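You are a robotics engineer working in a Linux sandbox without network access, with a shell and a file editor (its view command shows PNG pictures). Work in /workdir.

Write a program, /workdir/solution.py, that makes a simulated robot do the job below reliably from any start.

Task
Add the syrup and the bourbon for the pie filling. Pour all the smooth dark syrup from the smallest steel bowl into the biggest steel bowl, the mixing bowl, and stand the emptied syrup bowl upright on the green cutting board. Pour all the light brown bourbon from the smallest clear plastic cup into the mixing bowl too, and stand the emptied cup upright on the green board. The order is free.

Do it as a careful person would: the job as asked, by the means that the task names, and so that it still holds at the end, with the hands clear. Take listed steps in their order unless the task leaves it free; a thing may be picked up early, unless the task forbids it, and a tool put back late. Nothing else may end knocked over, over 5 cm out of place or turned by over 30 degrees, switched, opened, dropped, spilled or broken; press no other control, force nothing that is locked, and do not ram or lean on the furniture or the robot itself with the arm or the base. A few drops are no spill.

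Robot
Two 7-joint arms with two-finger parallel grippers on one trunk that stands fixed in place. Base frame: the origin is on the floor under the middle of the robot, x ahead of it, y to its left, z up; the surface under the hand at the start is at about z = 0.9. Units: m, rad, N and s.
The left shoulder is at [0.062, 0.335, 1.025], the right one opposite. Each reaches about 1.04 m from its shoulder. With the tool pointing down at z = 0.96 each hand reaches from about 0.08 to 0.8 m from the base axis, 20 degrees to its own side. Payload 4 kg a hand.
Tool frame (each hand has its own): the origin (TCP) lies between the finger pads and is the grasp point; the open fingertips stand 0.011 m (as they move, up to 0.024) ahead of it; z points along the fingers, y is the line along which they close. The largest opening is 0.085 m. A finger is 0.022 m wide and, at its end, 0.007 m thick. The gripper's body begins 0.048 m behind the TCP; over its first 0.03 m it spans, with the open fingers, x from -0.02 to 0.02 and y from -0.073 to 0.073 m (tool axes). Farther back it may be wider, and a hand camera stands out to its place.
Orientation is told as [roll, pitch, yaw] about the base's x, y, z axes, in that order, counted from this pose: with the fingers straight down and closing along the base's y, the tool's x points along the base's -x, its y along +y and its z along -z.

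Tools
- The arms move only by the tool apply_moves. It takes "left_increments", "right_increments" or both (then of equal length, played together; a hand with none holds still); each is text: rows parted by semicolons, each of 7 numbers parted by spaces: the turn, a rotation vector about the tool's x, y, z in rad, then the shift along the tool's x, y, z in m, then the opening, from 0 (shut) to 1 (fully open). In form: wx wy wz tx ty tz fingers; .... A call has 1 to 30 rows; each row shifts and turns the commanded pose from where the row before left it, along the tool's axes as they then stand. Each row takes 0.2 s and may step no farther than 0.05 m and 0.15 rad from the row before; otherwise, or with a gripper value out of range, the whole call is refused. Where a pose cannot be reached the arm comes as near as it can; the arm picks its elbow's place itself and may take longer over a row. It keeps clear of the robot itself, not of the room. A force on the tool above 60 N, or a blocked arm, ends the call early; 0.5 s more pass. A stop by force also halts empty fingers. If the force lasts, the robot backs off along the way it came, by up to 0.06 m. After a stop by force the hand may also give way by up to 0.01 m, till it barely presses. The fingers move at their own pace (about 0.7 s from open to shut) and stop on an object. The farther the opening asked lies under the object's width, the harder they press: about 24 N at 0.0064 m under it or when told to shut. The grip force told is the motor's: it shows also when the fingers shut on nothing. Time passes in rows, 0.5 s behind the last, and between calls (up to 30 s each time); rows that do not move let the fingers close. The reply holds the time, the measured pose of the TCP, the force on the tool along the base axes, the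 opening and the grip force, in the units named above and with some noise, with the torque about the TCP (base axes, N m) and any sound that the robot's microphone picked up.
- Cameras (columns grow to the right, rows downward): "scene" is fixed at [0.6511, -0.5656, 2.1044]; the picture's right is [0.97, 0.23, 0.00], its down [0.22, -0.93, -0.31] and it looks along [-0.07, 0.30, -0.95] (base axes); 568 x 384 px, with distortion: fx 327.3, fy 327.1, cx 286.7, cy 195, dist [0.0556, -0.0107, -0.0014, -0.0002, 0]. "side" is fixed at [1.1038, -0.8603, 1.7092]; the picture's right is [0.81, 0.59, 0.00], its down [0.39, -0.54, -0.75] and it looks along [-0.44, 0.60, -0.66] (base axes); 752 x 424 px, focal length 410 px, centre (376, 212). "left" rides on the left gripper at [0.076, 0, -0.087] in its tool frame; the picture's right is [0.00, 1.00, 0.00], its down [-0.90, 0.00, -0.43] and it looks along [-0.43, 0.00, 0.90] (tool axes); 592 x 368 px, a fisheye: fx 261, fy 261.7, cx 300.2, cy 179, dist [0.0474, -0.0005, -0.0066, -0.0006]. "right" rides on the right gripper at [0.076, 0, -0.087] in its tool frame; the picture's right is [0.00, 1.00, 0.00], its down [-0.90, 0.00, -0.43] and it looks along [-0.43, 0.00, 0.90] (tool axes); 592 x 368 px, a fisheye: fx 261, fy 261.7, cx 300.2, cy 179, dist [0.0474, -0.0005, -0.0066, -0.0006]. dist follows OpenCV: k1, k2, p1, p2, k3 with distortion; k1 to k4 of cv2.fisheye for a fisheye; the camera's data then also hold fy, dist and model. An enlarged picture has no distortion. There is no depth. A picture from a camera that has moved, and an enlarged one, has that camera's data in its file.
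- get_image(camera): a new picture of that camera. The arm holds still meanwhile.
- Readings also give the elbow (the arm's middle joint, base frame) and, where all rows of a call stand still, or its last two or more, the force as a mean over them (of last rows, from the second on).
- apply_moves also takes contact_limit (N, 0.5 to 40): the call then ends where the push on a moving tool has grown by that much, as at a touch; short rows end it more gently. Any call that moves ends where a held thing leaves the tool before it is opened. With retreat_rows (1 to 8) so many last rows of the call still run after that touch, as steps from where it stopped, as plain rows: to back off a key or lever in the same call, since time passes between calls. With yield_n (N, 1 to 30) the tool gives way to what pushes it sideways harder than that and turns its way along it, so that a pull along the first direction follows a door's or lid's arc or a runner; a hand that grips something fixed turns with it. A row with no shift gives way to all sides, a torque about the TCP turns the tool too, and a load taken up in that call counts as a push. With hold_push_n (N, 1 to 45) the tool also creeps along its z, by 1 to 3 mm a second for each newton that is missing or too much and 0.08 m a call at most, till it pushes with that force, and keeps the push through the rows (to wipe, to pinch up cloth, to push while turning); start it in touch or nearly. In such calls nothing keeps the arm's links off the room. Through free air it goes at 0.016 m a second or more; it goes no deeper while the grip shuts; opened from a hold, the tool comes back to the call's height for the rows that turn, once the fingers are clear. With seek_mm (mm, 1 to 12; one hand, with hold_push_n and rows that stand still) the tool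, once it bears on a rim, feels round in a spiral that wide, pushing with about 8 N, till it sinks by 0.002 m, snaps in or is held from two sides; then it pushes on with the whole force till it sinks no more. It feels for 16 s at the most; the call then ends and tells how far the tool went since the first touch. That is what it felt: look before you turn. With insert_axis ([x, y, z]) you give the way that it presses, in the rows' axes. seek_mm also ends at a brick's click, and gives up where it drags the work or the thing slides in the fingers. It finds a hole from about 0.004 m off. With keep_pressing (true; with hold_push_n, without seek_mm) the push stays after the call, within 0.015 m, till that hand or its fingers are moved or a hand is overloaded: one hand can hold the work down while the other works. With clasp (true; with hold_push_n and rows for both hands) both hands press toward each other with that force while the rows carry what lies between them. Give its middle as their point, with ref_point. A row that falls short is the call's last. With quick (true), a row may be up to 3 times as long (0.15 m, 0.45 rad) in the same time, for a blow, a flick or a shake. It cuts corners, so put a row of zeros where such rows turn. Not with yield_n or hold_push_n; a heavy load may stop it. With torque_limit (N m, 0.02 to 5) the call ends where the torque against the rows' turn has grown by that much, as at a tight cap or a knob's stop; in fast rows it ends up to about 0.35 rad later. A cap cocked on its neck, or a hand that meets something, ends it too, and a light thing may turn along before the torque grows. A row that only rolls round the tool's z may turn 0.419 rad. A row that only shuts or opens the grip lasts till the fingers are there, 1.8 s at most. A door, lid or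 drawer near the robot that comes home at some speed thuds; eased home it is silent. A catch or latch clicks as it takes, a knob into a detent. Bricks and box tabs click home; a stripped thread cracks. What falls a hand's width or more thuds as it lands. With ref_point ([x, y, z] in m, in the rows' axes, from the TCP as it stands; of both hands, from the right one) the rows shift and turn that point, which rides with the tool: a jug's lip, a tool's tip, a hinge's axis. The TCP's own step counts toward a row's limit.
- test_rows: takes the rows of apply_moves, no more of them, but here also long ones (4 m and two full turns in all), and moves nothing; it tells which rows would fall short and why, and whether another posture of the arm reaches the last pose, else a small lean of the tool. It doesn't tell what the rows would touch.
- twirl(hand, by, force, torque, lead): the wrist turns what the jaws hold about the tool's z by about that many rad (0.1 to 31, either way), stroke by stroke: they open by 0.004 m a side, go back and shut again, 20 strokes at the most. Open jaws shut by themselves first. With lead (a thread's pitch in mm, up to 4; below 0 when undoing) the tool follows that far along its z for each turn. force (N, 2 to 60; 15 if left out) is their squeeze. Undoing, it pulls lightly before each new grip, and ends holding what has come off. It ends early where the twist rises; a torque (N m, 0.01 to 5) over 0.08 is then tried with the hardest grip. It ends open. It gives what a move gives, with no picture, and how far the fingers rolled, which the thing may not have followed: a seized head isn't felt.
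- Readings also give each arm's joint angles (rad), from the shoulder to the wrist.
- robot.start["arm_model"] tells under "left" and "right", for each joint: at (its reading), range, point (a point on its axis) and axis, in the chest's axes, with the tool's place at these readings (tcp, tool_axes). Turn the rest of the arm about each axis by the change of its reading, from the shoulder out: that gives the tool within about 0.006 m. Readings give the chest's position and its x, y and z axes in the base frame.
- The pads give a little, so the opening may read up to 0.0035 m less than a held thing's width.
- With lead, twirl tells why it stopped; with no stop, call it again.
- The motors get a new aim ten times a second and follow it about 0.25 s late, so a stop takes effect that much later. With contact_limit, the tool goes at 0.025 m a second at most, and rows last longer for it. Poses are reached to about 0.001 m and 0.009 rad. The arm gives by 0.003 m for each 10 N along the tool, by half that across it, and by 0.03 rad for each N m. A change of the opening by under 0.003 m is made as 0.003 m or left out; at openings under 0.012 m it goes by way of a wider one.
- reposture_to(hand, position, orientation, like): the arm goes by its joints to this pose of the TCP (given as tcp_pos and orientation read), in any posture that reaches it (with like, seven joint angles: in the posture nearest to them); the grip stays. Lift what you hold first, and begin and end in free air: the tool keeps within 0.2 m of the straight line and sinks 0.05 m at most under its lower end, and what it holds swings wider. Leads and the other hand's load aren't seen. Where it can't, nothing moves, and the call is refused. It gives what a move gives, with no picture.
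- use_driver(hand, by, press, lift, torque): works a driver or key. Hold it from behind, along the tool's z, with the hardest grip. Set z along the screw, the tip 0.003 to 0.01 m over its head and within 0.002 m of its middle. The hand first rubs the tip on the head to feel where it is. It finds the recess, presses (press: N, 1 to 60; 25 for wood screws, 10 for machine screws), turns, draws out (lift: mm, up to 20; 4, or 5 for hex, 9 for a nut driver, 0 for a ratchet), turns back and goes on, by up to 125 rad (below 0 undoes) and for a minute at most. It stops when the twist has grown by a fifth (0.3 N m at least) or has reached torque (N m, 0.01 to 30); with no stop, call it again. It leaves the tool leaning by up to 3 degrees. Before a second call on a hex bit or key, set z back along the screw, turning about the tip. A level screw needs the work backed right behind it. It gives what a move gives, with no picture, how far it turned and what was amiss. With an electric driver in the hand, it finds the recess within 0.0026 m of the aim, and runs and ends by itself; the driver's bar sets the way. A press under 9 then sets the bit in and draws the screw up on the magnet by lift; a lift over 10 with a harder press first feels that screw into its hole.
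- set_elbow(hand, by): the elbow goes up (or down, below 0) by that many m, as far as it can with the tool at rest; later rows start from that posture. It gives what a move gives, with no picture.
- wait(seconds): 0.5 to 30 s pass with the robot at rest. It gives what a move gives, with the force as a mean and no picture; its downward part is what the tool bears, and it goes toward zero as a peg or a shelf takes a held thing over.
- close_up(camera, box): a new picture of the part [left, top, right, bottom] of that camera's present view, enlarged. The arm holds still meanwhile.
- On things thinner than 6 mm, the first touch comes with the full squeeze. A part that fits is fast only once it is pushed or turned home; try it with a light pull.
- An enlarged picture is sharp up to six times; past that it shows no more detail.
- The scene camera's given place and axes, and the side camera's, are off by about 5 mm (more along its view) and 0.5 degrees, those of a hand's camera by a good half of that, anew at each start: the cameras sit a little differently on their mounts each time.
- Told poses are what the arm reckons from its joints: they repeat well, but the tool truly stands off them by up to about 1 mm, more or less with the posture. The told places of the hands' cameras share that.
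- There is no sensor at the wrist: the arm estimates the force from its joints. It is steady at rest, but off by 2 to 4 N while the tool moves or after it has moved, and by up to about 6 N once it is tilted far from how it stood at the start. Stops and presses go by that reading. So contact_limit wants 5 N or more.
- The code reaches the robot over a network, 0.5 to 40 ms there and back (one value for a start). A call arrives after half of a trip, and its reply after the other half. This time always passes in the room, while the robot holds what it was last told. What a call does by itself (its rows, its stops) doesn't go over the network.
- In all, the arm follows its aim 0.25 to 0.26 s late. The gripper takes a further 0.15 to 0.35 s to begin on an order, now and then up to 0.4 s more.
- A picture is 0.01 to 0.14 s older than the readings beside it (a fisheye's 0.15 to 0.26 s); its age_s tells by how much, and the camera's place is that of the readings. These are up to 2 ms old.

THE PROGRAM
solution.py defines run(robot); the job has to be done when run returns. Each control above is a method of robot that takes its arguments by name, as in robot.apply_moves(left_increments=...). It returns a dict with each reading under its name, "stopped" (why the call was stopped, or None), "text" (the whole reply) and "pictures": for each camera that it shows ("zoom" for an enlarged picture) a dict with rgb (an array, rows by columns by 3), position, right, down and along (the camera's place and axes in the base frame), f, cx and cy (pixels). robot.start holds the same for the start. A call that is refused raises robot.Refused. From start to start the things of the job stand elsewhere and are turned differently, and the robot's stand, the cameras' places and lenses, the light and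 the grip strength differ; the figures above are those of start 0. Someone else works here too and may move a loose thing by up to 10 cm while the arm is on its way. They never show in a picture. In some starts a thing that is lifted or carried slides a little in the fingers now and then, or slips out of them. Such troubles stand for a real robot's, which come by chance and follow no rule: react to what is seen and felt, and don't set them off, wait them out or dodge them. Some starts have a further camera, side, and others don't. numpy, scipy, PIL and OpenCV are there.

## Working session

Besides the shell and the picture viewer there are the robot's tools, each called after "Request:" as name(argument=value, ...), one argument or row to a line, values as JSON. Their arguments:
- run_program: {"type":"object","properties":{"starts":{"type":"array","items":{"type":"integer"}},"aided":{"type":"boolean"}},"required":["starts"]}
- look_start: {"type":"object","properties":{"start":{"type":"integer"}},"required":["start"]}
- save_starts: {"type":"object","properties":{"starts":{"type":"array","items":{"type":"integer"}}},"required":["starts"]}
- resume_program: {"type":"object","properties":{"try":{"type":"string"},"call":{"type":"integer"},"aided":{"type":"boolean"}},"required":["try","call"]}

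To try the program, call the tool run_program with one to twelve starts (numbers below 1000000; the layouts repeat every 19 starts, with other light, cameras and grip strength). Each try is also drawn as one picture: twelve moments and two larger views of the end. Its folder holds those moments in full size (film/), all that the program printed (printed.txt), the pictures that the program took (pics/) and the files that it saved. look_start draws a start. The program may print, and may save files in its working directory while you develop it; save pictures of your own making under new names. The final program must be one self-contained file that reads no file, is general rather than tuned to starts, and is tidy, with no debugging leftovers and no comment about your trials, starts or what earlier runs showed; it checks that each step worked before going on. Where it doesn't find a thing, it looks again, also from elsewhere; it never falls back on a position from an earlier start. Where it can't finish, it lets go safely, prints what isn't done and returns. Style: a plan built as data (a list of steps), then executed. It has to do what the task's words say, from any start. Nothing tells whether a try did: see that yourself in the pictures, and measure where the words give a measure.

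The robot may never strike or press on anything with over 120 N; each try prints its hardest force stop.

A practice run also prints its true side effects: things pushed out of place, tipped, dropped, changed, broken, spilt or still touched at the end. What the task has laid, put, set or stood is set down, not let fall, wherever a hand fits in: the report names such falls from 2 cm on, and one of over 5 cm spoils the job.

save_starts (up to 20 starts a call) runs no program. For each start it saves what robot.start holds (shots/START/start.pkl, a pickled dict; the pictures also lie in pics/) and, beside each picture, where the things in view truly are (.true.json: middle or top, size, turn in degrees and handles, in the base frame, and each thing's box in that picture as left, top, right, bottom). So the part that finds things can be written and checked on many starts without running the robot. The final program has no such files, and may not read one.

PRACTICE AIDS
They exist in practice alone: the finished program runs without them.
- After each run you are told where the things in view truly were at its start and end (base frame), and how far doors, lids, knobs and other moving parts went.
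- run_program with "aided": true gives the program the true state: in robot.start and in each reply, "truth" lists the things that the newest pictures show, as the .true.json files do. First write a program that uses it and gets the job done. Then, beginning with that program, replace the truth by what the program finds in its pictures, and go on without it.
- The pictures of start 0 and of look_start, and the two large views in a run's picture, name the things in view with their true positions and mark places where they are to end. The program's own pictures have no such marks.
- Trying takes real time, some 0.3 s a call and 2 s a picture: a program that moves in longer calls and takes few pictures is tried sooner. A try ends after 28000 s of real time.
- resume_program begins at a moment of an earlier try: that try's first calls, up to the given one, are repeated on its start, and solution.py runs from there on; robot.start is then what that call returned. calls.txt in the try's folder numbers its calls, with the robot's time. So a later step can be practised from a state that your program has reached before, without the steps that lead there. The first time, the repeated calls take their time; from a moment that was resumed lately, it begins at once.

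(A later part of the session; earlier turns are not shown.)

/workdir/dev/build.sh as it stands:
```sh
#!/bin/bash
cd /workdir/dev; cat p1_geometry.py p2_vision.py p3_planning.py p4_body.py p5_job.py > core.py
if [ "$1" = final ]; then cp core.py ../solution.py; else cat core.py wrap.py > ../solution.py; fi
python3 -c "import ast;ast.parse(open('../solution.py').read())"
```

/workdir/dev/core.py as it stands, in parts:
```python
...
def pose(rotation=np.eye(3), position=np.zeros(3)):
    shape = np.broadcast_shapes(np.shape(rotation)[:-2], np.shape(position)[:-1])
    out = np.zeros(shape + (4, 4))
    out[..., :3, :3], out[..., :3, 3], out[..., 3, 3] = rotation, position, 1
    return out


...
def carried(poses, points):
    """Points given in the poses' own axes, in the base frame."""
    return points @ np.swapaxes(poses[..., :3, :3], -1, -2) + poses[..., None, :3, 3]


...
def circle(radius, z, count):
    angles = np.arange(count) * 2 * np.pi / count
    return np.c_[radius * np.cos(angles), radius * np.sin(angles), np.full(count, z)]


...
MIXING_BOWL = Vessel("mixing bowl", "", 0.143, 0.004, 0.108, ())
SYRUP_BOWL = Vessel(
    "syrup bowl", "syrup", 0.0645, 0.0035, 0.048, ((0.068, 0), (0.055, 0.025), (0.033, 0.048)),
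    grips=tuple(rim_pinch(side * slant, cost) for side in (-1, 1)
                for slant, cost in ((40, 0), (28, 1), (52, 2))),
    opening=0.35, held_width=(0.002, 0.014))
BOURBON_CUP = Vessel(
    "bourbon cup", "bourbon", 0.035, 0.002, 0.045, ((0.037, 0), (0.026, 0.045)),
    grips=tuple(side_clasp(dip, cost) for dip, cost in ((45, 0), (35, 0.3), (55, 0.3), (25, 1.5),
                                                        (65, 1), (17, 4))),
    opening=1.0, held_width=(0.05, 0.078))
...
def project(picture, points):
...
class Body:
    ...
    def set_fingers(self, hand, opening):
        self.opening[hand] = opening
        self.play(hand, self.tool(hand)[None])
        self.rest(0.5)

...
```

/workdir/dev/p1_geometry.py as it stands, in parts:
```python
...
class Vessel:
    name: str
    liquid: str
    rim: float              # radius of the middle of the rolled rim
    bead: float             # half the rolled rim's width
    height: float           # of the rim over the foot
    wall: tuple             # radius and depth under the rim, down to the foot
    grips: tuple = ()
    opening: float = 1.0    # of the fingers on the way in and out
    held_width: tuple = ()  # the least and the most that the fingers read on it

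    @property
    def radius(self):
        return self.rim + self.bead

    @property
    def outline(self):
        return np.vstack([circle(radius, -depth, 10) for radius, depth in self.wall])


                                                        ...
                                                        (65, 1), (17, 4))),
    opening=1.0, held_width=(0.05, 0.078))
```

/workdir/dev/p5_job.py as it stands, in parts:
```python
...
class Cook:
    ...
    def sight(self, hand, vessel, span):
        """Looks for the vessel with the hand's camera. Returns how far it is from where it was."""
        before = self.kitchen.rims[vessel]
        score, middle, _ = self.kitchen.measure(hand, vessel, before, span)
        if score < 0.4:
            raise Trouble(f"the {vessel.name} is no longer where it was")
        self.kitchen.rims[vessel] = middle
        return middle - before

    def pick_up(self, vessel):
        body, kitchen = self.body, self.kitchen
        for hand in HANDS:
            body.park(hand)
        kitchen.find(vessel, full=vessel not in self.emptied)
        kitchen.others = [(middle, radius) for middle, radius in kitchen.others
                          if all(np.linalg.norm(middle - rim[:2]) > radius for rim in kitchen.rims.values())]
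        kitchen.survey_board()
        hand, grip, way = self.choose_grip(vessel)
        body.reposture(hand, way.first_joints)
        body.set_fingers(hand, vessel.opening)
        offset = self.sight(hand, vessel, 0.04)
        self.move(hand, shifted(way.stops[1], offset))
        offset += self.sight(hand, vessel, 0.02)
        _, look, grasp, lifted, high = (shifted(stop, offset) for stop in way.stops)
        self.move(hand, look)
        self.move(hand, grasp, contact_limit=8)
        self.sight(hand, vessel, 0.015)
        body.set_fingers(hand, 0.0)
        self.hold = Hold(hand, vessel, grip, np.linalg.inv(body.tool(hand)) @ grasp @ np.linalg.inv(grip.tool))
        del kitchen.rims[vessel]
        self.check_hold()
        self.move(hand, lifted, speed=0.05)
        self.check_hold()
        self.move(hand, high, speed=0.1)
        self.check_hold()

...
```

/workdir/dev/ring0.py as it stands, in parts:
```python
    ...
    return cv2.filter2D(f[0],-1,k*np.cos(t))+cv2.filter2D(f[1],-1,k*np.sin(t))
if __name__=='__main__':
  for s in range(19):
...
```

```bash
cd /workdir/dev; cat > show.py <<'E'
import sys,pickle,cv2,numpy as np
from core import *
V={v.name:v for v in (SYRUP_BOWL,BOURBON_CUP,MIXING_BOWL)}
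def load(f):
    d=pickle.load(open(f,'rb')); d['picture']=dict(d['picture'],rgb=cv2.imdecode(d['picture']['rgb'],1)); return d
def ring(im,pic,frame,r,col,s=1):
    for p in project(pic,carried(frame,circle(r,0,60)))*s: cv2.circle(im,tuple(int(x) for x in p),1,col,-1)
def montage(ims,cols,w,out='v.png'):
    ims=[cv2.resize(im,(w,int(im.shape[0]*w/im.shape[1])),interpolation=cv2.INTER_AREA) for im in ims]
    rows=[]
    for i in range(0,len(ims),cols):
        r=ims[i:i+cols]; h=max(x.shape[0] for x in r)
        r=[np.pad(x,((0,h-x.shape[0]),(0,0),(0,0))) for x in r]
        r+= [np.zeros_like(r[0])]*(cols-len(r)); rows.append(np.hstack(r))
    cv2.imwrite(out,np.vstack(rows))
if __name__=='__main__':
    ims=[]
    for f in sys.argv[3:]:
        d=load(f); pic=d['picture']; im=pic['rgb'][...,::-1].copy(); v=V[d['vessel']]
        fr=d['found'] if np.shape(d['found'])==(4,4) else pose(position=d['found'])
        ring(im,pic,fr,v.rim,(0,0,255))
        if 'frame' in d: ring(im,pic,d['frame'],v.rim,(0,255,0))
        elif d['true']: ring(im,pic,pose(position=[*d['true']['centre'][:2],fr[2,3]]),v.rim,(0,255,0))
        cv2.putText(im,f.split('/')[-2][4:]+' '+f.split('/')[-1][2:5],(5,25),0,0.8,(0,255,255),2)
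        ims.append(im)
    montage(ims,int(sys.argv[1]),int(sys.argv[2]))
E
python3 show.py 3 500 ../runs/007_start7/d_02[358]_measure.pkl ../runs/007_start16/d_0{18,20,23}_measure.pkl; cat ../runs/007_start11/calls.txt | sed -n 55,68p | cut -c1-150
```

```text
55 117.7 s reposture_to
56 118.4 s apply_moves
57 119.4 s wait
58 119.4 s close_up
59 122.0 s apply_moves
60 122.0 s close_up
61 122.9 s apply_moves
62 126.8 s apply_moves
63 126.8 s close_up
64 128.8 s apply_moves
65 129.8 s wait
66 129.8 s close_up
67 132.5 s apply_moves
68 132.5 s close_up
```

View /workdir/dev/v.png

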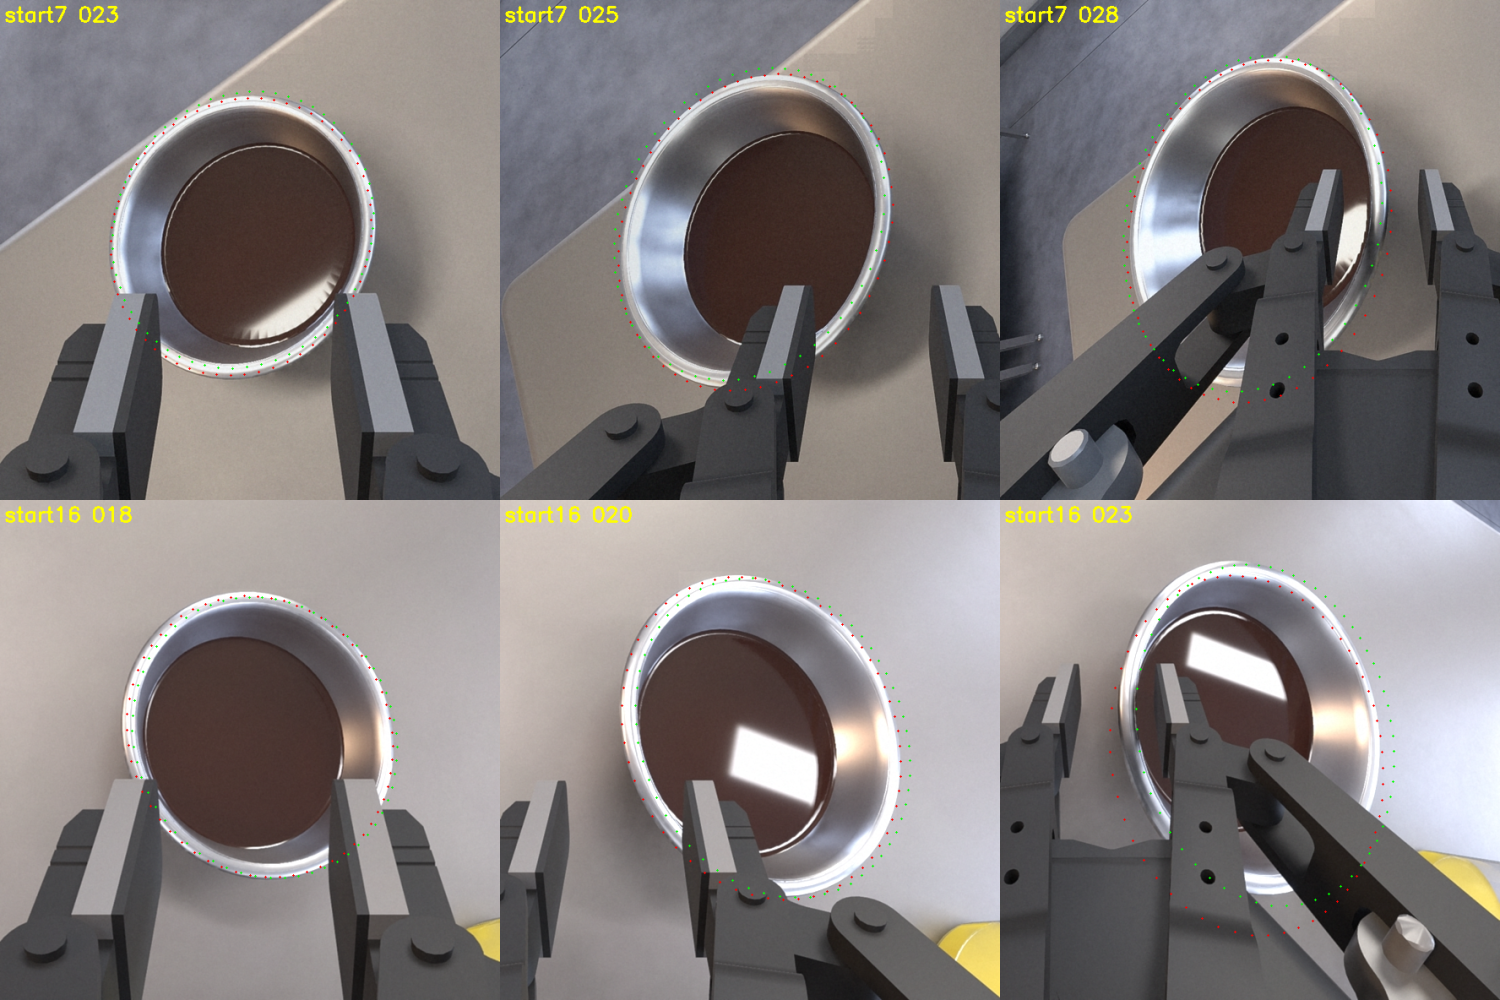

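```bash
cd /workdir; cat > solution.py <<'E'
def run(robot):
    for w in (0.078,0.075,0.072,0.069,0.066,0.063,0.060,0.057,0.054):
        r=robot.apply_moves(right_increments="0 0 0 0 0 0 %f"%(w/0.085))
        a=(r['t'],r['right_grip_width'],r['right_grip_force'],r.get('heard'))
        r=robot.wait(seconds=0.5)
        print(w,a,r['right_grip_width'],r['right_grip_force'],r.get('heard'))
E
```

```text
(no output)
```

Request:
resume_program(
  try="007_start11",
  call=63,
  aided=true,
)

```text
start 11: the program ran to its end; ended at 146 s after 18 calls; force stops 0; side effects: bourbon cup broken; bourbon cup is still touched; picture: runs/008_start11/film.png
truly, at the start (base frame, m): syrup bowl middle [0.738, 0.265, 0.924], turned -73.0 degrees; mixing bowl middle [0.525, -0.298, 0.969], turned 90.0 degrees; green cutting board top [0.467, -0.464, 0.914], turned 90.0 degrees; portion cup middle [0.939, -0.098, 0.923], turned -48.0 degrees; egg bowl middle [0.408, -0.08, 0.929], turned 90.0 degrees; egg yolk middle [0.396, -0.1, 0.909]; side towel middle [0.275, 0.251, 0.919], its own corners [[0.189, 0.133, 0.932], [0.227, 0.148, 0.925], [0.308, 0.146, 0.932], [0.302, 0.142, 0.927]], 15% lying open; pecan bowl middle [0.52, 0.145, 0.926], turned 90.0 degrees; egg yolk middle [0.397, -0.059, 0.909]; egg yolk middle [0.432, -0.08, 0.909]; chocolate chip bowl middle [0.438, 0.304, 0.929], turned 90.0 degrees; sugar cup middle [0.56, -0.048, 0.938], turned 90.0 degrees
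truly, at the end (base frame, m): syrup bowl middle [0.337, -0.462, 0.939], turned -128.0 degrees; mixing bowl middle [0.525, -0.298, 0.969], turned 90.0 degrees; green cutting board top [0.467, -0.464, 0.914], turned 90.0 degrees; portion cup middle [0.94, -0.094, 0.923], turned -48.0 degrees; butter cup middle [0.663, 0.013, 0.938], turned 90.0 degrees; sugar cup middle [0.56, -0.048, 0.938], turned 90.0 degrees
0.078 (128.0, 0.0783, 0.1, None) 0.0783 0.1 None
0.075 (130.2, 0.0753, 0.0, None) 0.0753 0.0 None
0.072 (132.4, 0.0723, 0.0, None) 0.0723 0.0 None
0.069 (134.6, 0.0693, 0.1, None) 0.0693 0.1 None
0.066 (136.7, 0.0645, 26.2, None) 0.0669 1.3 None
0.063 (138.4, 0.0651, 10.3, None) 0.0657 8.5 None
0.06 (140.3, 0.0639, 17.3, None) 0.0639 17.3 None
0.057 (142.7, 0.0615, 18.0, 'crack') 0.0615 17.5 None
0.054 (144.7, 0.0591, 27.9, None) 0.0591 23.5 None
```

```bash
cd /workdir; cat > solution.py <<'E'
def run(robot):
    def go(w,n=1):
        r=robot.apply_moves(right_increments=";".join(["0 0 0 0 0 0 %f"%(w/0.085)]*n))
        a=(r['t'],r['right_grip_width'],r['right_grip_force'],r.get('heard'))
        r=robot.wait(seconds=0.5)
        print(w,a,r['right_grip_width'],r['right_grip_force'],r.get('heard'))
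    for seq in ([.085,.066],[.085,.065],[.085,.064],[.085,.063],[.075,.063],[.070,.063],[.069,.064],[.072,.067,.063],[.085,.062],[.085,.061],[.085,.060],[.085,.059],[.085,.058]):
        print('--')
        for w in seq: go(w)
E
```

```text
(no output)
```

Request:
resume_program(
  try="007_start11",
  call=63,
  aided=true,
)

```text
start 11: the program ran to its end; ended at 192 s after 54 calls; force stops 0; side effects: bourbon cup is still touched; picture: runs/009_start11/film.png
truly, at the start (base frame, m): syrup bowl middle [0.738, 0.265, 0.924], turned -73.0 degrees; mixing bowl middle [0.525, -0.298, 0.969], turned 90.0 degrees; green cutting board top [0.467, -0.464, 0.914], turned 90.0 degrees; portion cup middle [0.939, -0.098, 0.923], turned -48.0 degrees; egg bowl middle [0.408, -0.08, 0.929], turned 90.0 degrees; egg yolk middle [0.396, -0.1, 0.909]; side towel middle [0.275, 0.251, 0.919], its own corners [[0.189, 0.133, 0.932], [0.227, 0.148, 0.925], [0.308, 0.146, 0.932], [0.302, 0.142, 0.927]], 15% lying open; pecan bowl middle [0.52, 0.145, 0.926], turned 90.0 degrees; egg yolk middle [0.397, -0.059, 0.909]; egg yolk middle [0.432, -0.08, 0.909]; chocolate chip bowl middle [0.438, 0.304, 0.929], turned 90.0 degrees; sugar cup middle [0.56, -0.048, 0.938], turned 90.0 degrees
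truly, at the end (base frame, m): syrup bowl middle [0.337, -0.462, 0.939], turned -128.0 degrees; mixing bowl middle [0.525, -0.298, 0.969], turned 90.0 degrees; green cutting board top [0.467, -0.464, 0.914], turned 90.0 degrees; portion cup middle [0.944, -0.093, 0.923], turned -48.0 degrees; butter cup middle [0.663, 0.013, 0.938], turned 90.0 degrees; sugar cup middle [0.56, -0.048, 0.938], turned 90.0 degrees
--
0.085 (127.5, 0.0852, 0.1, None) 0.0852 0.0 None
0.066 (129.6, 0.0681, 4.5, None) 0.0681 5.2 None
--
0.085 (131.7, 0.0852, 0.0, None) 0.0852 0.1 None
0.065 (134.1, 0.0672, 8.4, None) 0.0672 8.0 None
--
0.085 (136.2, 0.0852, 0.0, None) 0.0852 0.0 None
0.064 (139.1, 0.0672, 9.9, None) 0.0672 9.4 None
--
0.085 (141.4, 0.0852, 0.0, None) 0.0852 0.1 None
0.063 (144.0, 0.0663, 13.8, None) 0.0663 13.5 None
--
0.075 (146.1, 0.0753, 0.0, None) 0.0753 0.1 None
0.063 (148.6, 0.0663, 13.5, None) 0.0663 13.0 None
--
0.07 (151.0, 0.0708, 0.1, None) 0.0708 0.0 None
0.063 (153.8, 0.0663, 12.9, None) 0.0663 13.4 None
--
0.069 (156.1, 0.0696, 0.0, None) 0.0696 0.0 None
0.064 (158.7, 0.0672, 10.1, None) 0.0672 10.3 None
--
0.072 (160.8, 0.0723, 0.0, None) 0.0723 0.0 None
0.067 (162.9, 0.0684, 2.3, None) 0.0684 2.8 None
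0.063 (165.3, 0.0663, 13.6, None) 0.0663 13.2 None
--
0.085 (167.4, 0.0852, 0.0, None) 0.0852 0.0 None
0.062 (170.3, 0.066, 16.4, None) 0.066 16.3 None
--
0.085 (172.4, 0.0849, 0.1, None) 0.0849 0.1 None
0.061 (175.2, 0.0657, 18.1, None) 0.0657 18.4 None
--
0.085 (177.4, 0.0852, 0.1, None) 0.0852 0.0 None
0.06 (180.2, 0.0651, 21.4, None) 0.0651 21.1 None
--
0.085 (182.3, 0.0852, 0.1, None) 0.0852 0.0 None
0.059 (185.2, 0.0636, 24.0, None) 0.0639 19.7 None
--
0.085 (187.7, 0.0852, 0.0, None) 0.0852 0.0 None
0.058 (190.5, 0.0636, 21.5, None) 0.0636 20.9 None
```

```bash
cd /workdir/dev; python3 - <<'E'
import re
s=open('p1_geometry.py').read()
s=s.replace("""    held_width: tuple = ()  # the least""","""    squeeze: float = 0.0    # the opening asked to hold it
    held_width: tuple = ()  # the least""")
s=s.replace("opening=1.0, held_width=(0.05, 0.078))","opening=1.0, squeeze=0.74, held_width=(0.0642, 0.078))")
open('p1_geometry.py','w').write(s)
s=open('p5_job.py').read()
s=s.replace("body.set_fingers(hand, 0.0)","body.set_fingers(hand, vessel.squeeze)")
s=s.replace("if score < 0.4:","if score < 0.3:")
open('p5_job.py','w').write(s)
E
./build.sh; python3 - <<'E'
import json,glob
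for n in ('syrup bowl','portion cup','mixing bowl'):
    print(n,{tuple(t['size']) for f in glob.glob('/workdir/shots/*/pics/*scene.true.json') for t in (lambda d:d if isinstance(d,list) else d.get('things',d))(json.load(open(f))) if t['name']==n})
E
```

```text
syrup bowl {(0.125, 0.125, 0.049)}
portion cup {(0.07, 0.068, 0.046)}
mixing bowl {(0.281, 0.281, 0.109)}
```

Request:
run_program(
  starts=[2,3,5,6,8,9,10,13,14,15,17,18],
  aided=true,
)

```text
start 2: the program ran to its end; ended at 197 s after 91 calls; force stops 0; side effects: none; picture: runs/010_start2/film.png
truly, at the start (base frame, m): syrup bowl middle [0.746, 0.35, 0.924], turned 180.0 degrees; mixing bowl middle [0.475, -0.248, 0.969], turned 90.0 degrees; green cutting board top [0.417, -0.414, 0.914], turned 90.0 degrees; portion cup middle [0.869, 0.031, 0.923], turned -50.0 degrees; pecan bowl middle [0.47, 0.195, 0.926], turned 90.0 degrees; egg bowl middle [0.358, -0.03, 0.929], turned 90.0 degrees; egg yolk middle [0.347, -0.009, 0.909]; egg yolk middle [0.346, -0.05, 0.909]; sugar cup middle [0.51, 0.002, 0.938], turned 90.0 degrees; egg yolk middle [0.382, -0.03, 0.909]; side towel middle [0.225, 0.301, 0.919], its own corners [[0.139, 0.183, 0.932], [0.176, 0.198, 0.925], [0.258, 0.196, 0.932], [0.252, 0.192, 0.927]], 15% lying open; chocolate chip bowl middle [0.388, 0.354, 0.929], turned 90.0 degrees; butter cup middle [0.613, 0.063, 0.938], turned 90.0 degrees; cutting board middle [0.417, -0.414, 0.908], turned 92.0 degrees; non-slip mat middle [0.464, -0.385, 0.901], turned 91.0 degrees
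truly, at the end (base frame, m): syrup bowl middle [0.278, -0.377, 0.939], turned -150.0 degrees; mixing bowl middle [0.475, -0.248, 0.969], turned 90.0 degrees; green cutting board top [0.417, -0.414, 0.914], turned 90.0 degrees; portion cup middle [0.26, -0.205, 0.938], turned -53.0 degrees; rubber spatula middle [0.422, -0.649, 0.92], turned 2.0 degrees; balloon whisk middle [0.429, -0.533, 0.942], turned -2.0 degrees; pastry shell middle [0.467, -0.937, 0.927], turned 90.0 degrees; tart dish middle [0.467, -0.937, 0.922], turned 90.0 degrees; sheet pan middle [0.467, -0.955, 0.913], turned 87.0 degrees

start 3: the program ran to its end; ended at 193 s after 90 calls; force stops 0; side effects: none; picture: runs/010_start3/film.png
truly, at the start (base frame, m): syrup bowl middle [0.738, 0.374, 0.924], turned -17.0 degrees; mixing bowl middle [0.525, -0.248, 0.969], turned 90.0 degrees; green cutting board top [0.467, -0.414, 0.914], turned 90.0 degrees; portion cup middle [0.796, 0.032, 0.923], turned 29.0 degrees; egg bowl middle [0.408, -0.03, 0.929], turned 90.0 degrees; egg yolk middle [0.396, -0.05, 0.909]; egg yolk middle [0.397, -0.009, 0.909]; pecan bowl middle [0.52, 0.195, 0.926], turned 90.0 degrees; side towel middle [0.275, 0.301, 0.919], its own corners [[0.189, 0.183, 0.932], [0.227, 0.198, 0.925], [0.308, 0.196, 0.932], [0.302, 0.192, 0.927]], 15% lying open; egg yolk middle [0.432, -0.03, 0.909]; chocolate chip bowl middle [0.438, 0.354, 0.929], turned 90.0 degrees; sugar cup middle [0.56, 0.002, 0.938], turned 90.0 degrees
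truly, at the end (base frame, m): syrup bowl middle [0.311, -0.378, 0.939], turned -120.0 degrees; mixing bowl middle [0.525, -0.248, 0.969], turned 90.0 degrees; green cutting board top [0.467, -0.414, 0.914], turned 90.0 degrees; portion cup middle [0.296, -0.2, 0.938], turned -24.0 degrees; balloon whisk middle [0.479, -0.533, 0.942], turned -2.0 degrees; rubber spatula middle [0.472, -0.649, 0.92], turned 2.0 degrees; pastry shell middle [0.517, -0.937, 0.927], turned 90.0 degrees; tart dish middle [0.517, -0.937, 0.922], turned 90.0 degrees

start 5: the program ran to its end; ended at 187 s after 91 calls; force stops 0; side effects: none; picture: runs/010_start5/film.png
truly, at the start (base frame, m): syrup bowl middle [0.846, 0.273, 0.924], turned -83.0 degrees; mixing bowl middle [0.525, -0.198, 0.969], turned 90.0 degrees; green cutting board top [0.467, -0.364, 0.914], turned 90.0 degrees; portion cup middle [0.916, -0.227, 0.923], turned -36.0 degrees; egg bowl middle [0.408, 0.02, 0.929], turned 90.0 degrees; egg yolk middle [0.397, 0.041, 0.909]; egg yolk middle [0.432, 0.02, 0.909]; egg yolk middle [0.396, 0.0, 0.909]; sugar cup middle [0.56, 0.052, 0.938], turned 90.0 degrees; pecan bowl middle [0.52, 0.245, 0.926], turned 90.0 degrees; cutting board middle [0.467, -0.364, 0.908], turned 92.0 degrees; side towel middle [0.275, 0.351, 0.919], its own corners [[0.189, 0.233, 0.932], [0.226, 0.248, 0.925], [0.308, 0.246, 0.932], [0.302, 0.242, 0.927]], 15% lying open; balloon whisk middle [0.479, -0.483, 0.942], turned -2.0 degrees; non-slip mat middle [0.514, -0.335, 0.901], turned 91.0 degrees
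truly, at the end (base frame, m): syrup bowl middle [0.335, -0.385, 0.939], turned -169.0 degrees; mixing bowl middle [0.525, -0.198, 0.969], turned 90.0 degrees; green cutting board top [0.467, -0.364, 0.914], turned 90.0 degrees; portion cup middle [0.311, -0.168, 0.938], turned -94.0 degrees; rubber spatula middle [0.472, -0.599, 0.92], turned 2.0 degrees; balloon whisk middle [0.479, -0.483, 0.942], turned -2.0 degrees; pastry shell middle [0.517, -0.887, 0.927], turned 90.0 degrees; tart dish middle [0.517, -0.887, 0.922], turned 90.0 degrees; sheet pan middle [0.517, -0.905, 0.913], turned 87.0 degrees

start 6: the program ran to its end; ended at 189 s after 90 calls; force stops 0; side effects: none; picture: runs/010_start6/film.png
truly, at the start (base frame, m): syrup bowl middle [0.816, 0.346, 0.924], turned -89.0 degrees; mixing bowl middle [0.525, -0.198, 0.969], turned 90.0 degrees; green cutting board top [0.467, -0.364, 0.914], turned 90.0 degrees; portion cup middle [0.926, 0.146, 0.923], turned 155.0 degrees; egg bowl middle [0.408, 0.02, 0.929], turned 90.0 degrees; egg yolk middle [0.396, 0.0, 0.909]; egg yolk middle [0.432, 0.02, 0.909]; egg yolk middle [0.397, 0.041, 0.909]; chocolate chip bowl middle [0.438, 0.404, 0.929], turned 90.0 degrees; side towel middle [0.275, 0.351, 0.919], its own corners [[0.189, 0.233, 0.932], [0.227, 0.248, 0.925], [0.308, 0.246, 0.932], [0.302, 0.241, 0.927]], 15% lying open; sugar cup middle [0.56, 0.052, 0.938], turned 90.0 degrees; cutting board middle [0.467, -0.364, 0.908], turned 92.0 degrees
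truly, at the end (base frame, m): syrup bowl middle [0.33, -0.358, 0.939], turned 178.0 degrees; mixing bowl middle [0.525, -0.198, 0.969], turned 90.0 degrees; green cutting board top [0.467, -0.364, 0.914], turned 90.0 degrees; portion cup middle [0.305, -0.192, 0.938], turned 147.0 degrees; rubber spatula middle [0.472, -0.599, 0.92], turned 2.0 degrees; balloon whisk middle [0.479, -0.483, 0.942], turned -2.0 degrees; pastry shell middle [0.517, -0.887, 0.927], turned 90.0 degrees; tart dish middle [0.517, -0.887, 0.922], turned 90.0 degrees; sheet pan middle [0.517, -0.905, 0.913], turned 87.0 degrees

start 8: the program ran to its end; ended at 192 s after 92 calls; force stops 0; side effects: none; picture: runs/010_start8/film.png
truly, at the start (base frame, m): syrup bowl middle [0.808, 0.216, 0.924], turned -104.0 degrees; mixing bowl middle [0.525, -0.298, 0.969], turned 90.0 degrees; green cutting board top [0.467, -0.464, 0.914], turned 90.0 degrees; portion cup middle [0.783, -0.082, 0.923], turned -60.0 degrees; chocolate chip bowl middle [0.438, 0.304, 0.929], turned 90.0 degrees; side towel middle [0.275, 0.251, 0.919], its own corners [[0.189, 0.133, 0.932], [0.227, 0.148, 0.925], [0.308, 0.146, 0.932], [0.302, 0.141, 0.927]], 15% lying open; pecan bowl middle [0.52, 0.145, 0.926], turned 90.0 degrees; egg bowl middle [0.408, -0.08, 0.929], turned 90.0 degrees; egg yolk middle [0.396, -0.1, 0.909]; egg yolk middle [0.397, -0.059, 0.909]; egg yolk middle [0.432, -0.08, 0.909]
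truly, at the end (base frame, m): syrup bowl middle [0.34, -0.465, 0.939], turned -174.0 degrees; mixing bowl middle [0.525, -0.298, 0.969], turned 90.0 degrees; green cutting board top [0.467, -0.464, 0.914], turned 90.0 degrees; portion cup middle [0.309, -0.255, 0.938], turned 174.0 degrees; balloon whisk middle [0.479, -0.583, 0.942], turned -2.0 degrees; rubber spatula middle [0.472, -0.699, 0.92], turned 2.0 degrees

start 9: the program ran to its end; ended at 191 s after 89 calls; force stops 0; side effects: none; picture: runs/010_start9/film.png
truly, at the start (base frame, m): syrup bowl middle [0.717, 0.318, 0.924], turned -36.0 degrees; mixing bowl middle [0.475, -0.298, 0.969], turned 90.0 degrees; green cutting board top [0.417, -0.464, 0.914], turned 90.0 degrees; portion cup middle [0.785, -0.081, 0.923], turned 12.0 degrees; chocolate chip bowl middle [0.388, 0.304, 0.929], turned 90.0 degrees; side towel middle [0.225, 0.251, 0.919], its own corners [[0.139, 0.133, 0.932], [0.177, 0.148, 0.925], [0.258, 0.146, 0.932], [0.252, 0.141, 0.927]], 15% lying open; pecan bowl middle [0.47, 0.145, 0.926], turned 90.0 degrees; egg bowl middle [0.358, -0.08, 0.929], turned 90.0 degrees; egg yolk middle [0.346, -0.1, 0.909]; egg yolk middle [0.382, -0.08, 0.909]; egg yolk middle [0.347, -0.059, 0.909]; cutting board middle [0.417, -0.464, 0.908], turned 92.0 degrees; butter cup middle [0.613, 0.013, 0.938], turned 90.0 degrees
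truly, at the end (base frame, m): syrup bowl middle [0.261, -0.242, 0.939], turned -20.0 degrees; mixing bowl middle [0.475, -0.298, 0.969], turned 90.0 degrees; green cutting board top [0.417, -0.464, 0.914], turned 90.0 degrees; portion cup middle [0.252, -0.497, 0.938], turned -18.0 degrees; balloon whisk middle [0.429, -0.583, 0.942], turned -2.0 degrees; rubber spatula middle [0.422, -0.699, 0.92], turned 2.0 degrees; pastry shell middle [0.467, -0.987, 0.927], turned 90.0 degrees; tart dish middle [0.467, -0.987, 0.922], turned 90.0 degrees

start 10: the program ran to its end; ended at 194 s after 89 calls; force stops 0; side effects: none; picture: runs/010_start10/film.png
truly, at the start (base frame, m): syrup bowl middle [0.756, 0.299, 0.924], turned 135.0 degrees; mixing bowl middle [0.525, -0.248, 0.969], turned 90.0 degrees; green cutting board top [0.467, -0.414, 0.914], turned 90.0 degrees; portion cup middle [0.957, -0.044, 0.923], turned -10.0 degrees; chocolate chip bowl middle [0.438, 0.354, 0.929], turned 90.0 degrees; side towel middle [0.275, 0.301, 0.919], its own corners [[0.189, 0.183, 0.932], [0.227, 0.198, 0.925], [0.308, 0.196, 0.932], [0.302, 0.191, 0.927]], 15% lying open; pecan bowl middle [0.52, 0.195, 0.926], turned 90.0 degrees; egg bowl middle [0.408, -0.03, 0.929], turned 90.0 degrees; egg yolk middle [0.396, -0.05, 0.909]; egg yolk middle [0.397, -0.009, 0.909]; egg yolk middle [0.432, -0.03, 0.909]; sugar cup middle [0.56, 0.002, 0.938], turned 90.0 degrees; butter cup middle [0.663, 0.063, 0.938], turned 90.0 degrees; cutting board middle [0.467, -0.414, 0.908], turned 92.0 degrees
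truly, at the end (base frame, m): syrup bowl middle [0.325, -0.37, 0.939], turned 29.0 degrees; mixing bowl middle [0.525, -0.248, 0.969], turned 90.0 degrees; green cutting board top [0.467, -0.414, 0.914], turned 90.0 degrees; portion cup middle [0.308, -0.205, 0.938], turned -8.0 degrees; balloon whisk middle [0.479, -0.533, 0.942], turned -2.0 degrees; rubber spatula middle [0.472, -0.649, 0.92], turned 2.0 degrees; pastry shell middle [0.517, -0.937, 0.927], turned 90.0 degrees; tart dish middle [0.517, -0.937, 0.922], turned 90.0 degrees

start 13: the program ran to its end; ended at 50 s after 29 calls; force stops 0; side effects: none; picture: runs/010_start13/film.png
truly, at the start (base frame, m): syrup bowl middle [0.874, 0.175, 0.924], turned 141.0 degrees; mixing bowl middle [0.525, -0.298, 0.969], turned 90.0 degrees; green cutting board top [0.467, -0.464, 0.914], turned 90.0 degrees; portion cup middle [0.855, -0.253, 0.923], turned 20.0 degrees; chocolate chip bowl middle [0.438, 0.304, 0.929], turned 90.0 degrees; side towel middle [0.275, 0.251, 0.919], its own corners [[0.189, 0.133, 0.932], [0.227, 0.148, 0.925], [0.308, 0.146, 0.932], [0.302, 0.142, 0.927]], 15% lying open; pecan bowl middle [0.52, 0.145, 0.926], turned 90.0 degrees; egg bowl middle [0.408, -0.08, 0.929], turned 90.0 degrees; egg yolk middle [0.396, -0.1, 0.909]; egg yolk middle [0.397, -0.059, 0.909]; egg yolk middle [0.432, -0.08, 0.909]
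truly, at the end (base frame, m): syrup bowl middle [0.844, 0.131, 0.924], turned 137.0 degrees; mixing bowl middle [0.525, -0.298, 0.969], turned 90.0 degrees; green cutting board top [0.467, -0.464, 0.914], turned 90.0 degrees; portion cup middle [0.855, -0.253, 0.923], turned 20.0 degrees; butter cup middle [0.663, 0.013, 0.938], turned 90.0 degrees; pecan bowl middle [0.52, 0.145, 0.926], turned 90.0 degrees; sugar cup middle [0.56, -0.048, 0.938], turned 90.0 degrees; balloon whisk middle [0.479, -0.583, 0.942], turned -2.0 degrees; rubber spatula middle [0.472, -0.699, 0.92], turned 2.0 degrees
Not done: the left hand didn't get there: stopped in row 9 (left hand): the held thing left the tool; the commanded pose is now the measured one

start 14: the program ran to its end; ended at 46 s after 27 calls; force stops 0; side effects: syrup bowl is still touched; picture: runs/010_start14/film.png
truly, at the start (base frame, m): syrup bowl middle [0.881, 0.215, 0.924], turned 115.0 degrees; mixing bowl middle [0.475, -0.248, 0.969], turned 90.0 degrees; green cutting board top [0.417, -0.414, 0.914], turned 90.0 degrees; portion cup middle [0.853, 0.047, 0.923], turned 22.0 degrees; chocolate chip bowl middle [0.388, 0.354, 0.929], turned 90.0 degrees; side towel middle [0.225, 0.301, 0.919], its own corners [[0.139, 0.183, 0.932], [0.177, 0.198, 0.925], [0.258, 0.196, 0.932], [0.252, 0.191, 0.927]], 15% lying open; pecan bowl middle [0.47, 0.195, 0.926], turned 90.0 degrees; egg bowl middle [0.358, -0.03, 0.929], turned 90.0 degrees; egg yolk middle [0.346, -0.05, 0.909]; egg yolk middle [0.382, -0.03, 0.909]; egg yolk middle [0.347, -0.009, 0.909]; sugar cup middle [0.51, 0.002, 0.938], turned 90.0 degrees; butter cup middle [0.613, 0.063, 0.938], turned 90.0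 degrees
truly, at the end (base frame, m): syrup bowl middle [0.886, 0.22, 0.931], turned 124.0 degrees; mixing bowl middle [0.475, -0.248, 0.969], turned 90.0 degrees; green cutting board top [0.417, -0.414, 0.914], turned 90.0 degrees; portion cup middle [0.853, 0.047, 0.923], turned 22.0 degrees; butter cup middle [0.613, 0.063, 0.938], turned 90.0 degrees; pecan bowl middle [0.47, 0.195, 0.926], turned 90.0 degrees; sugar cup middle [0.51, 0.002, 0.938], turned 90.0 degrees
Not done: the right hand didn't get there: the arm fell short

start 15: the program ran to its end; ended at 50 s after 29 calls; force stops 0; side effects: spilled 33 ml or g; something was spilt; picture: runs/010_start15/film.png
truly, at the start (base frame, m): syrup bowl middle [0.834, 0.293, 0.924], turned 102.0 degrees; mixing bowl middle [0.475, -0.298, 0.969], turned 90.0 degrees; green cutting board top [0.417, -0.464, 0.914], turned 90.0 degrees; portion cup middle [0.899, -0.206, 0.923], turned 147.0 degrees; chocolate chip bowl middle [0.388, 0.304, 0.929], turned 90.0 degrees; side towel middle [0.225, 0.251, 0.919], its own corners [[0.139, 0.133, 0.932], [0.177, 0.148, 0.925], [0.258, 0.146, 0.932], [0.252, 0.141, 0.927]], 15% lying open; pecan bowl middle [0.47, 0.145, 0.926], turned 90.0 degrees; egg bowl middle [0.358, -0.08, 0.929], turned 90.0 degrees; egg yolk middle [0.346, -0.1, 0.909]; egg yolk middle [0.382, -0.08, 0.909]; egg yolk middle [0.347, -0.059, 0.909]; sugar cup middle [0.51, -0.048, 0.938], turned 90.0 degrees; butter cup middle [0.613, 0.013, 0.938], turned 90.0 degrees
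truly, at the end (base frame, m): syrup bowl middle [0.814, 0.248, 0.924], turned 97.0 degrees; mixing bowl middle [0.475, -0.298, 0.969], turned 90.0 degrees; green cutting board top [0.417, -0.464, 0.914], turned 90.0 degrees; portion cup middle [0.899, -0.206, 0.923], turned 147.0 degrees; butter cup middle [0.613, 0.013, 0.938], turned 90.0 degrees; balloon whisk middle [0.429, -0.583, 0.942], turned -2.0 degrees; rubber spatula middle [0.422, -0.699, 0.92], turned 1.0 degrees; pecan bowl middle [0.47, 0.145, 0.926], turned 90.0 degrees; sugar cup middle [0.51, -0.048, 0.938], turned 90.0 degrees; chocolate chip bowl middle [0.388, 0.304, 0.929], turned 90.0 degrees; pastry shell middle [0.467, -0.987, 0.927], turned 90.0 degrees; tart dish middle [0.467, -0.987, 0.922], turned 90.0 degrees
Not done: the left hand didn't get there: stopped in row 7 (left hand): the held thing left the tool; the commanded pose is now the measured one

start 17: the program ran to its end; ended at 195 s after 90 calls; force stops 0; side effects: none; picture: runs/010_start17/film.png
truly, at the start (base frame, m): syrup bowl middle [0.83, 0.231, 0.924], turned 25.0 degrees; mixing bowl middle [0.475, -0.298, 0.969], turned 90.0 degrees; green cutting board top [0.417, -0.464, 0.914], turned 90.0 degrees; portion cup middle [0.932, -0.086, 0.923], turned 176.0 degrees; chocolate chip bowl middle [0.388, 0.304, 0.929], turned 90.0 degrees; side towel middle [0.225, 0.251, 0.919], its own corners [[0.139, 0.133, 0.932], [0.177, 0.148, 0.925], [0.258, 0.146, 0.932], [0.252, 0.142, 0.927]], 15% lying open; pecan bowl middle [0.47, 0.145, 0.926], turned 90.0 degrees; egg bowl middle [0.358, -0.08, 0.929], turned 90.0 degrees; egg yolk middle [0.346, -0.1, 0.909]; egg yolk middle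 [0.382, -0.08, 0.909]; egg yolk middle [0.347, -0.059, 0.909]; sugar cup middle [0.51, -0.048, 0.938], turned 90.0 degrees; butter cup middle [0.613, 0.013, 0.938], turned 90.0 degrees
truly, at the end (base frame, m): syrup bowl middle [0.314, -0.472, 0.939], turned -56.0 degrees; mixing bowl middle [0.475, -0.298, 0.969], turned 90.0 degrees; green cutting board top [0.417, -0.464, 0.914], turned 90.0 degrees; portion cup middle [0.261, -0.248, 0.938], turned 161.0 degrees; balloon whisk middle [0.429, -0.583, 0.942], turned -2.0 degrees; rubber spatula middle [0.422, -0.699, 0.92], turned 2.0 degrees; pastry shell middle [0.467, -0.987, 0.927], turned 90.0 degrees; tart dish middle [0.467, -0.987, 0.922], turned 90.0 degrees

start 18: the program ran to its end; ended at 186 s after 89 calls; force stops 0; side effects: none; picture: runs/010_start18/film.png
truly, at the start (base frame, m): syrup bowl middle [0.91, 0.201, 0.924], turned 87.0 degrees; mixing bowl middle [0.525, -0.248, 0.969], turned 90.0 degrees; green cutting board top [0.467, -0.414, 0.914], turned 90.0 degrees; portion cup middle [0.869, -0.336, 0.923], turned -116.0 degrees; chocolate chip bowl middle [0.438, 0.354, 0.929], turned 90.0 degrees; pecan bowl middle [0.52, 0.195, 0.926], turned 90.0 degrees; side towel middle [0.275, 0.301, 0.919], its own corners [[0.189, 0.183, 0.932], [0.227, 0.198, 0.925], [0.308, 0.196, 0.932], [0.302, 0.191, 0.927]], 15% lying open; butter cup middle [0.663, 0.063, 0.938], turned 90.0 degrees; sugar cup middle [0.56, 0.002, 0.938], turned 90.0 degrees; egg bowl middle [0.408, -0.03, 0.929], turned 90.0 degrees; egg yolk middle [0.396, -0.05, 0.909]; egg yolk middle [0.397, -0.009, 0.909]; egg yolk middle [0.432, -0.03, 0.909]; cutting board middle [0.467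, -0.414, 0.908], turned 92.0 degrees
truly, at the end (base frame, m): syrup bowl middle [0.335, -0.412, 0.939], turned -4.0 degrees; mixing bowl middle [0.525, -0.248, 0.969], turned 90.0 degrees; green cutting board top [0.467, -0.414, 0.914], turned 90.0 degrees; portion cup middle [0.303, -0.201, 0.938], turned -163.0 degrees; balloon whisk middle [0.479, -0.533, 0.942], turned -2.0 degrees; rubber spatula middle [0.472, -0.649, 0.92], turned 2.0 degrees; pastry shell middle [0.517, -0.937, 0.927], turned 90.0 degrees; tart dish middle [0.517, -0.937, 0.922], turned 90.0 degrees
```

```bash
cd /workdir; for s in 13 14 15; do echo == $s; cut -c1-260 runs/010_start$s/log.txt | tail -n +6; done; grep -H "TRUTH moved" runs/010*/log.txt | cut -c1-160 | awk '{print}' | grep -v "syrup bowl" | head -20
```

```text
== 13
  20.9 measure 12 scene syrup bowl score 0.84 err [5.1, -2.0] brown 0.80
  20.9 grip syrup bowl left 0 cost 0.1 [ 0.69 -0.13 -0.71] [0.24, 0.46, -0.1, 1.15, 0.19, 0.76, 0.35]
  35.5 fingers 17 left 0.35 w 0.0299 force 0.0 tcp [0.7517, 0.1401, 1.1702] []
  35.5 measure 18 left syrup bowl score 0.67 err [-0.7, -5.6] brown 0.66
  37.6 measure 20 left syrup bowl score 0.67 err [-2.9, -5.6] brown 0.58
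  42.5 measure 23 left syrup bowl score 0.52 err [1.4, -4.7] brown 0.33
  43.9   TRUTH moved syrup bowl [0.874, 0.175, 0.924] -> [0.871, 0.17, 0.927] 6
  45.0 fingers 25 left 0.0 w 0.0049 force 37.2 tcp [0.8296, 0.1203, 0.9544] [('syrup bowl', [0.871, 0.17, 0.927], 6)]
  45.0 held 26 syrup bowl score 0.53 w 0.0049 lean exp 0 est 1 true 6 exp-true [0.1, -0.6, -2.5] est-true [-0.6, -5.3, 5.0] brown 0.33
  47.0 held 28 syrup bowl score 0.56 w 0.0049 lean exp 0 est 5 true 3 exp-true [-0.6, 0.3, -0.4] est-true [1.7, -0.6, -3.7] brown 0.38
  50.0   call 29 apply_moves stopped in row 9 (left hand): the held thing left the tool; the commanded pose is now the measured one []
  50.0 end; real 218 s, cpu 11 s {'get_image': [5, 19.6], 'close_up': [12, 46.2], 'reposture_to': [3, 62.2], 'apply_moves': [7, 69.9], 'wait': [2, 9.5]}
== 14
  18.0 measure 12 scene syrup bowl score 0.84 err [-2.9, -2.6] brown 0.80
  18.0 grip syrup bowl right 5 cost 2.1 [ 0.61  0.55 -0.57] [0.49, 0.76, -0.28, 0.78, 0.13, 0.65, 0.55]
  32.9 fingers 17 right 0.35 w 0.0296 force 0.1 tcp [0.7461, 0.1729, 1.1697] []
  32.9 measure 18 right syrup bowl score 0.59 err [-2.6, 2.0] brown 0.74
  35.3 measure 20 right syrup bowl score 0.67 err [6.5, 1.8] brown 0.53
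  41.0 measure 23 right syrup bowl score 0.46 err [5.1, 2.8] brown 0.26
  43.1   TRUTH moved syrup bowl [0.881, 0.215, 0.924] -> [0.889, 0.221, 0.926] 3
  44.2 fingers 25 right 0.0 w 0.0059 force 28.8 tcp [0.8322, 0.2469, 0.9509] [('syrup bowl', [0.889, 0.221, 0.926], 3)]
  44.2 held 26 syrup bowl score 0.51 w 0.0059 lean exp 0 est 4 true 3 exp-true [-1.5, -4.2, -1.5] est-true [6.7, 0.3, 2.5] brown 0.33
  46.3 end; real 114 s, cpu 10 s {'get_image': [5, 9.7], 'close_up': [11, 21.6], 'reposture_to': [3, 33.7], 'apply_moves': [6, 31.2], 'wait': [2, 4.4]}
== 15
  21.2 measure 12 scene syrup bowl score 0.81 err [6.1, 4.5] brown 0.72
  21.2 grip syrup bowl left 0 cost 0.1 [ 0.7  -0.03 -0.71] [0.1, 0.33, -0.09, 1.35, 0.2, 0.7, 0.32]
  34.7 fingers 17 left 0.35 w 0.0295 force 0.1 tcp [0.7195, 0.2457, 1.1697] []
  34.7 measure 18 left syrup bowl score 0.67 err [-2.1, -1.5] brown 0.48
  36.9 measure 20 left syrup bowl score 0.67 err [-6.7, -0.2] brown 0.56
  41.7 measure 23 left syrup bowl score 0.51 err [-2.0, -0.3] brown 0.35
  44.0   TRUTH moved syrup bowl [0.834, 0.293, 0.924] -> [0.83, 0.293, 0.927] 3
  45.0 fingers 25 left 0.0 w 0.0053 force 38.9 tcp [0.7944, 0.2389, 0.9542] [('syrup bowl', [0.83, 0.293, 0.927], 4)]
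  45.0 held 26 syrup bowl score 0.56 w 0.0053 lean exp 0 est 0 true 4 exp-true [-2.7, -0.2, -2.5] est-true [-4.2, -2.9, 5.1] brown 0.34
  47.4 held 28 syrup bowl score 0.56 w 0.0053 lean exp 1 est 2 true 4 exp-true [-3.0, -0.6, -2.5] est-true [-0.3, -1.1, 2.4] brown 0.35
  49.8   call 29 apply_moves stopped in row 7 (left hand): the held thing left the tool; the commanded pose is now the measured one []
  49.8 end; real 135 s, cpu 10 s {'get_image': [5, 9.5], 'close_up': [12, 22.2], 'reposture_to': [3, 36.6], 'apply_moves': [7, 46.5], 'wait': [2, 4.7]}
runs/010_start10/log.txt: 129.5   TRUTH moved portion cup [0.957, -0.044, 0.923] -> [0.959, -0.042, 0.923] 0
runs/010_start2/log.txt: 133.2   TRUTH moved portion cup [0.869, 0.031, 0.923] -> [0.871, 0.033, 0.923] 0
runs/010_start5/log.txt: 125.7   TRUTH moved portion cup [0.916, -0.227, 0.923] -> [0.917, -0.222, 0.923] 0
runs/010_start8/log.txt: 128.6   TRUTH moved portion cup [0.783, -0.082, 0.923] -> [0.781, -0.08, 0.923] 0
runs/010_start9/log.txt: 128.8   TRUTH moved portion cup [0.785, -0.081, 0.923] -> [0.783, -0.084, 0.923] 0
```

```bash
cd /workdir; python3 - <<'E'
import re,glob
for f in sorted(glob.glob('runs/010*/log.txt')):
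    out=[]
    for l in open(f):
        m=re.search(r'held (\d+) (\w+) .* w ([\d.]+) lean exp (\d+) est (\d+) true (\d+) exp-true (\[.*?\])',l)
        if m:
            import numpy as np
            out.append('%s%d/%.0f'%(m[2][0],int(m[6])-int(m[4]),np.linalg.norm(eval(m[7]))))
    print(f[9:-8],' '.join(out))
E
```

```text
start10 s3/4 s2/4 s3/4 s3/4 s-4/5 s4/5 s4/5 b0/4 b0/4 b0/4 b0/4 b0/5 b0/4 b0/4
start13 s6/3 s3/1
start14 s3/5
start15 s4/4 s3/4
start17 s1/4 s1/4 s1/4 s1/4 s-5/6 s4/6 s4/6 b0/1 b0/1 b0/1 b0/1 b0/2 b1/1 b0/1
start18 s2/4 s2/4 s2/4 s2/4 s-4/5 s4/5 s4/5 b0/3 b1/4 b0/3 b0/4 b0/3 b0/4 b1/4
start2 s2/3 s1/3 s2/3 s1/3 s-4/5 s3/5 s4/4 b0/4 b0/4 b0/4 b0/3 b0/3 b0/3 b0/4
start3 s3/4 s3/4 s4/3 s4/4 s-3/4 s4/4 s6/8 b0/5 b0/4 b0/5 b0/5 b0/5 b0/6 b0/6
start5 s3/5 s3/5 s2/5 s2/6 s-3/8 s6/8 s9/13 b0/7 b0/6 b0/6 b1/4 b-1/5 b1/3 b7/3
start6 s1/6 s1/9 s1/9 s3/10 s-3/6 s2/7 s2/7 b0/2 b0/2 b1/2 b0/3 b0/3 b0/2 b0/2
start8 s2/4 s2/4 s2/4 s2/4 s-4/5 s4/5 s4/5 b0/1 b0/1 b0/1 b0/1 b0/1 b0/0 b0/1
start9 s3/3 s1/3 s1/4 s2/6 s-5/5 s5/7 s7/10 b0/5 b0/5 b0/6 b2/6 b1/7 b2/6 b5/7
```

```bash
cd /workdir; ls runs/010_start15/film runs/010_start13/film; tail -5 runs/010_start15/calls.txt; tail -5 runs/010_start13/calls.txt
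```

```text
runs/010_start13/film:
00_0s.png
01_0s.png
02_11s.png
03_21s.png
04_21s.png
05_22s.png
06_25s.png
07_33s.png
08_39s.png
09_44s.png
10_50s.png
11_50s.png

runs/010_start15/film:
00_0s.png
01_0s.png
02_11s.png
03_21s.png
04_21s.png
05_23s.png
06_25s.png
07_32s.png
08_38s.png
09_44s.png
10_50s.png
11_50s.png
25 45.0 s wait
26 45.0 s close_up
27 47.4 s apply_moves
28 47.4 s close_up
29 49.8 s apply_moves
25 45.0 s wait
26 45.0 s close_up
27 47.0 s apply_moves
28 47.1 s close_up
29 50.0 s apply_moves
```

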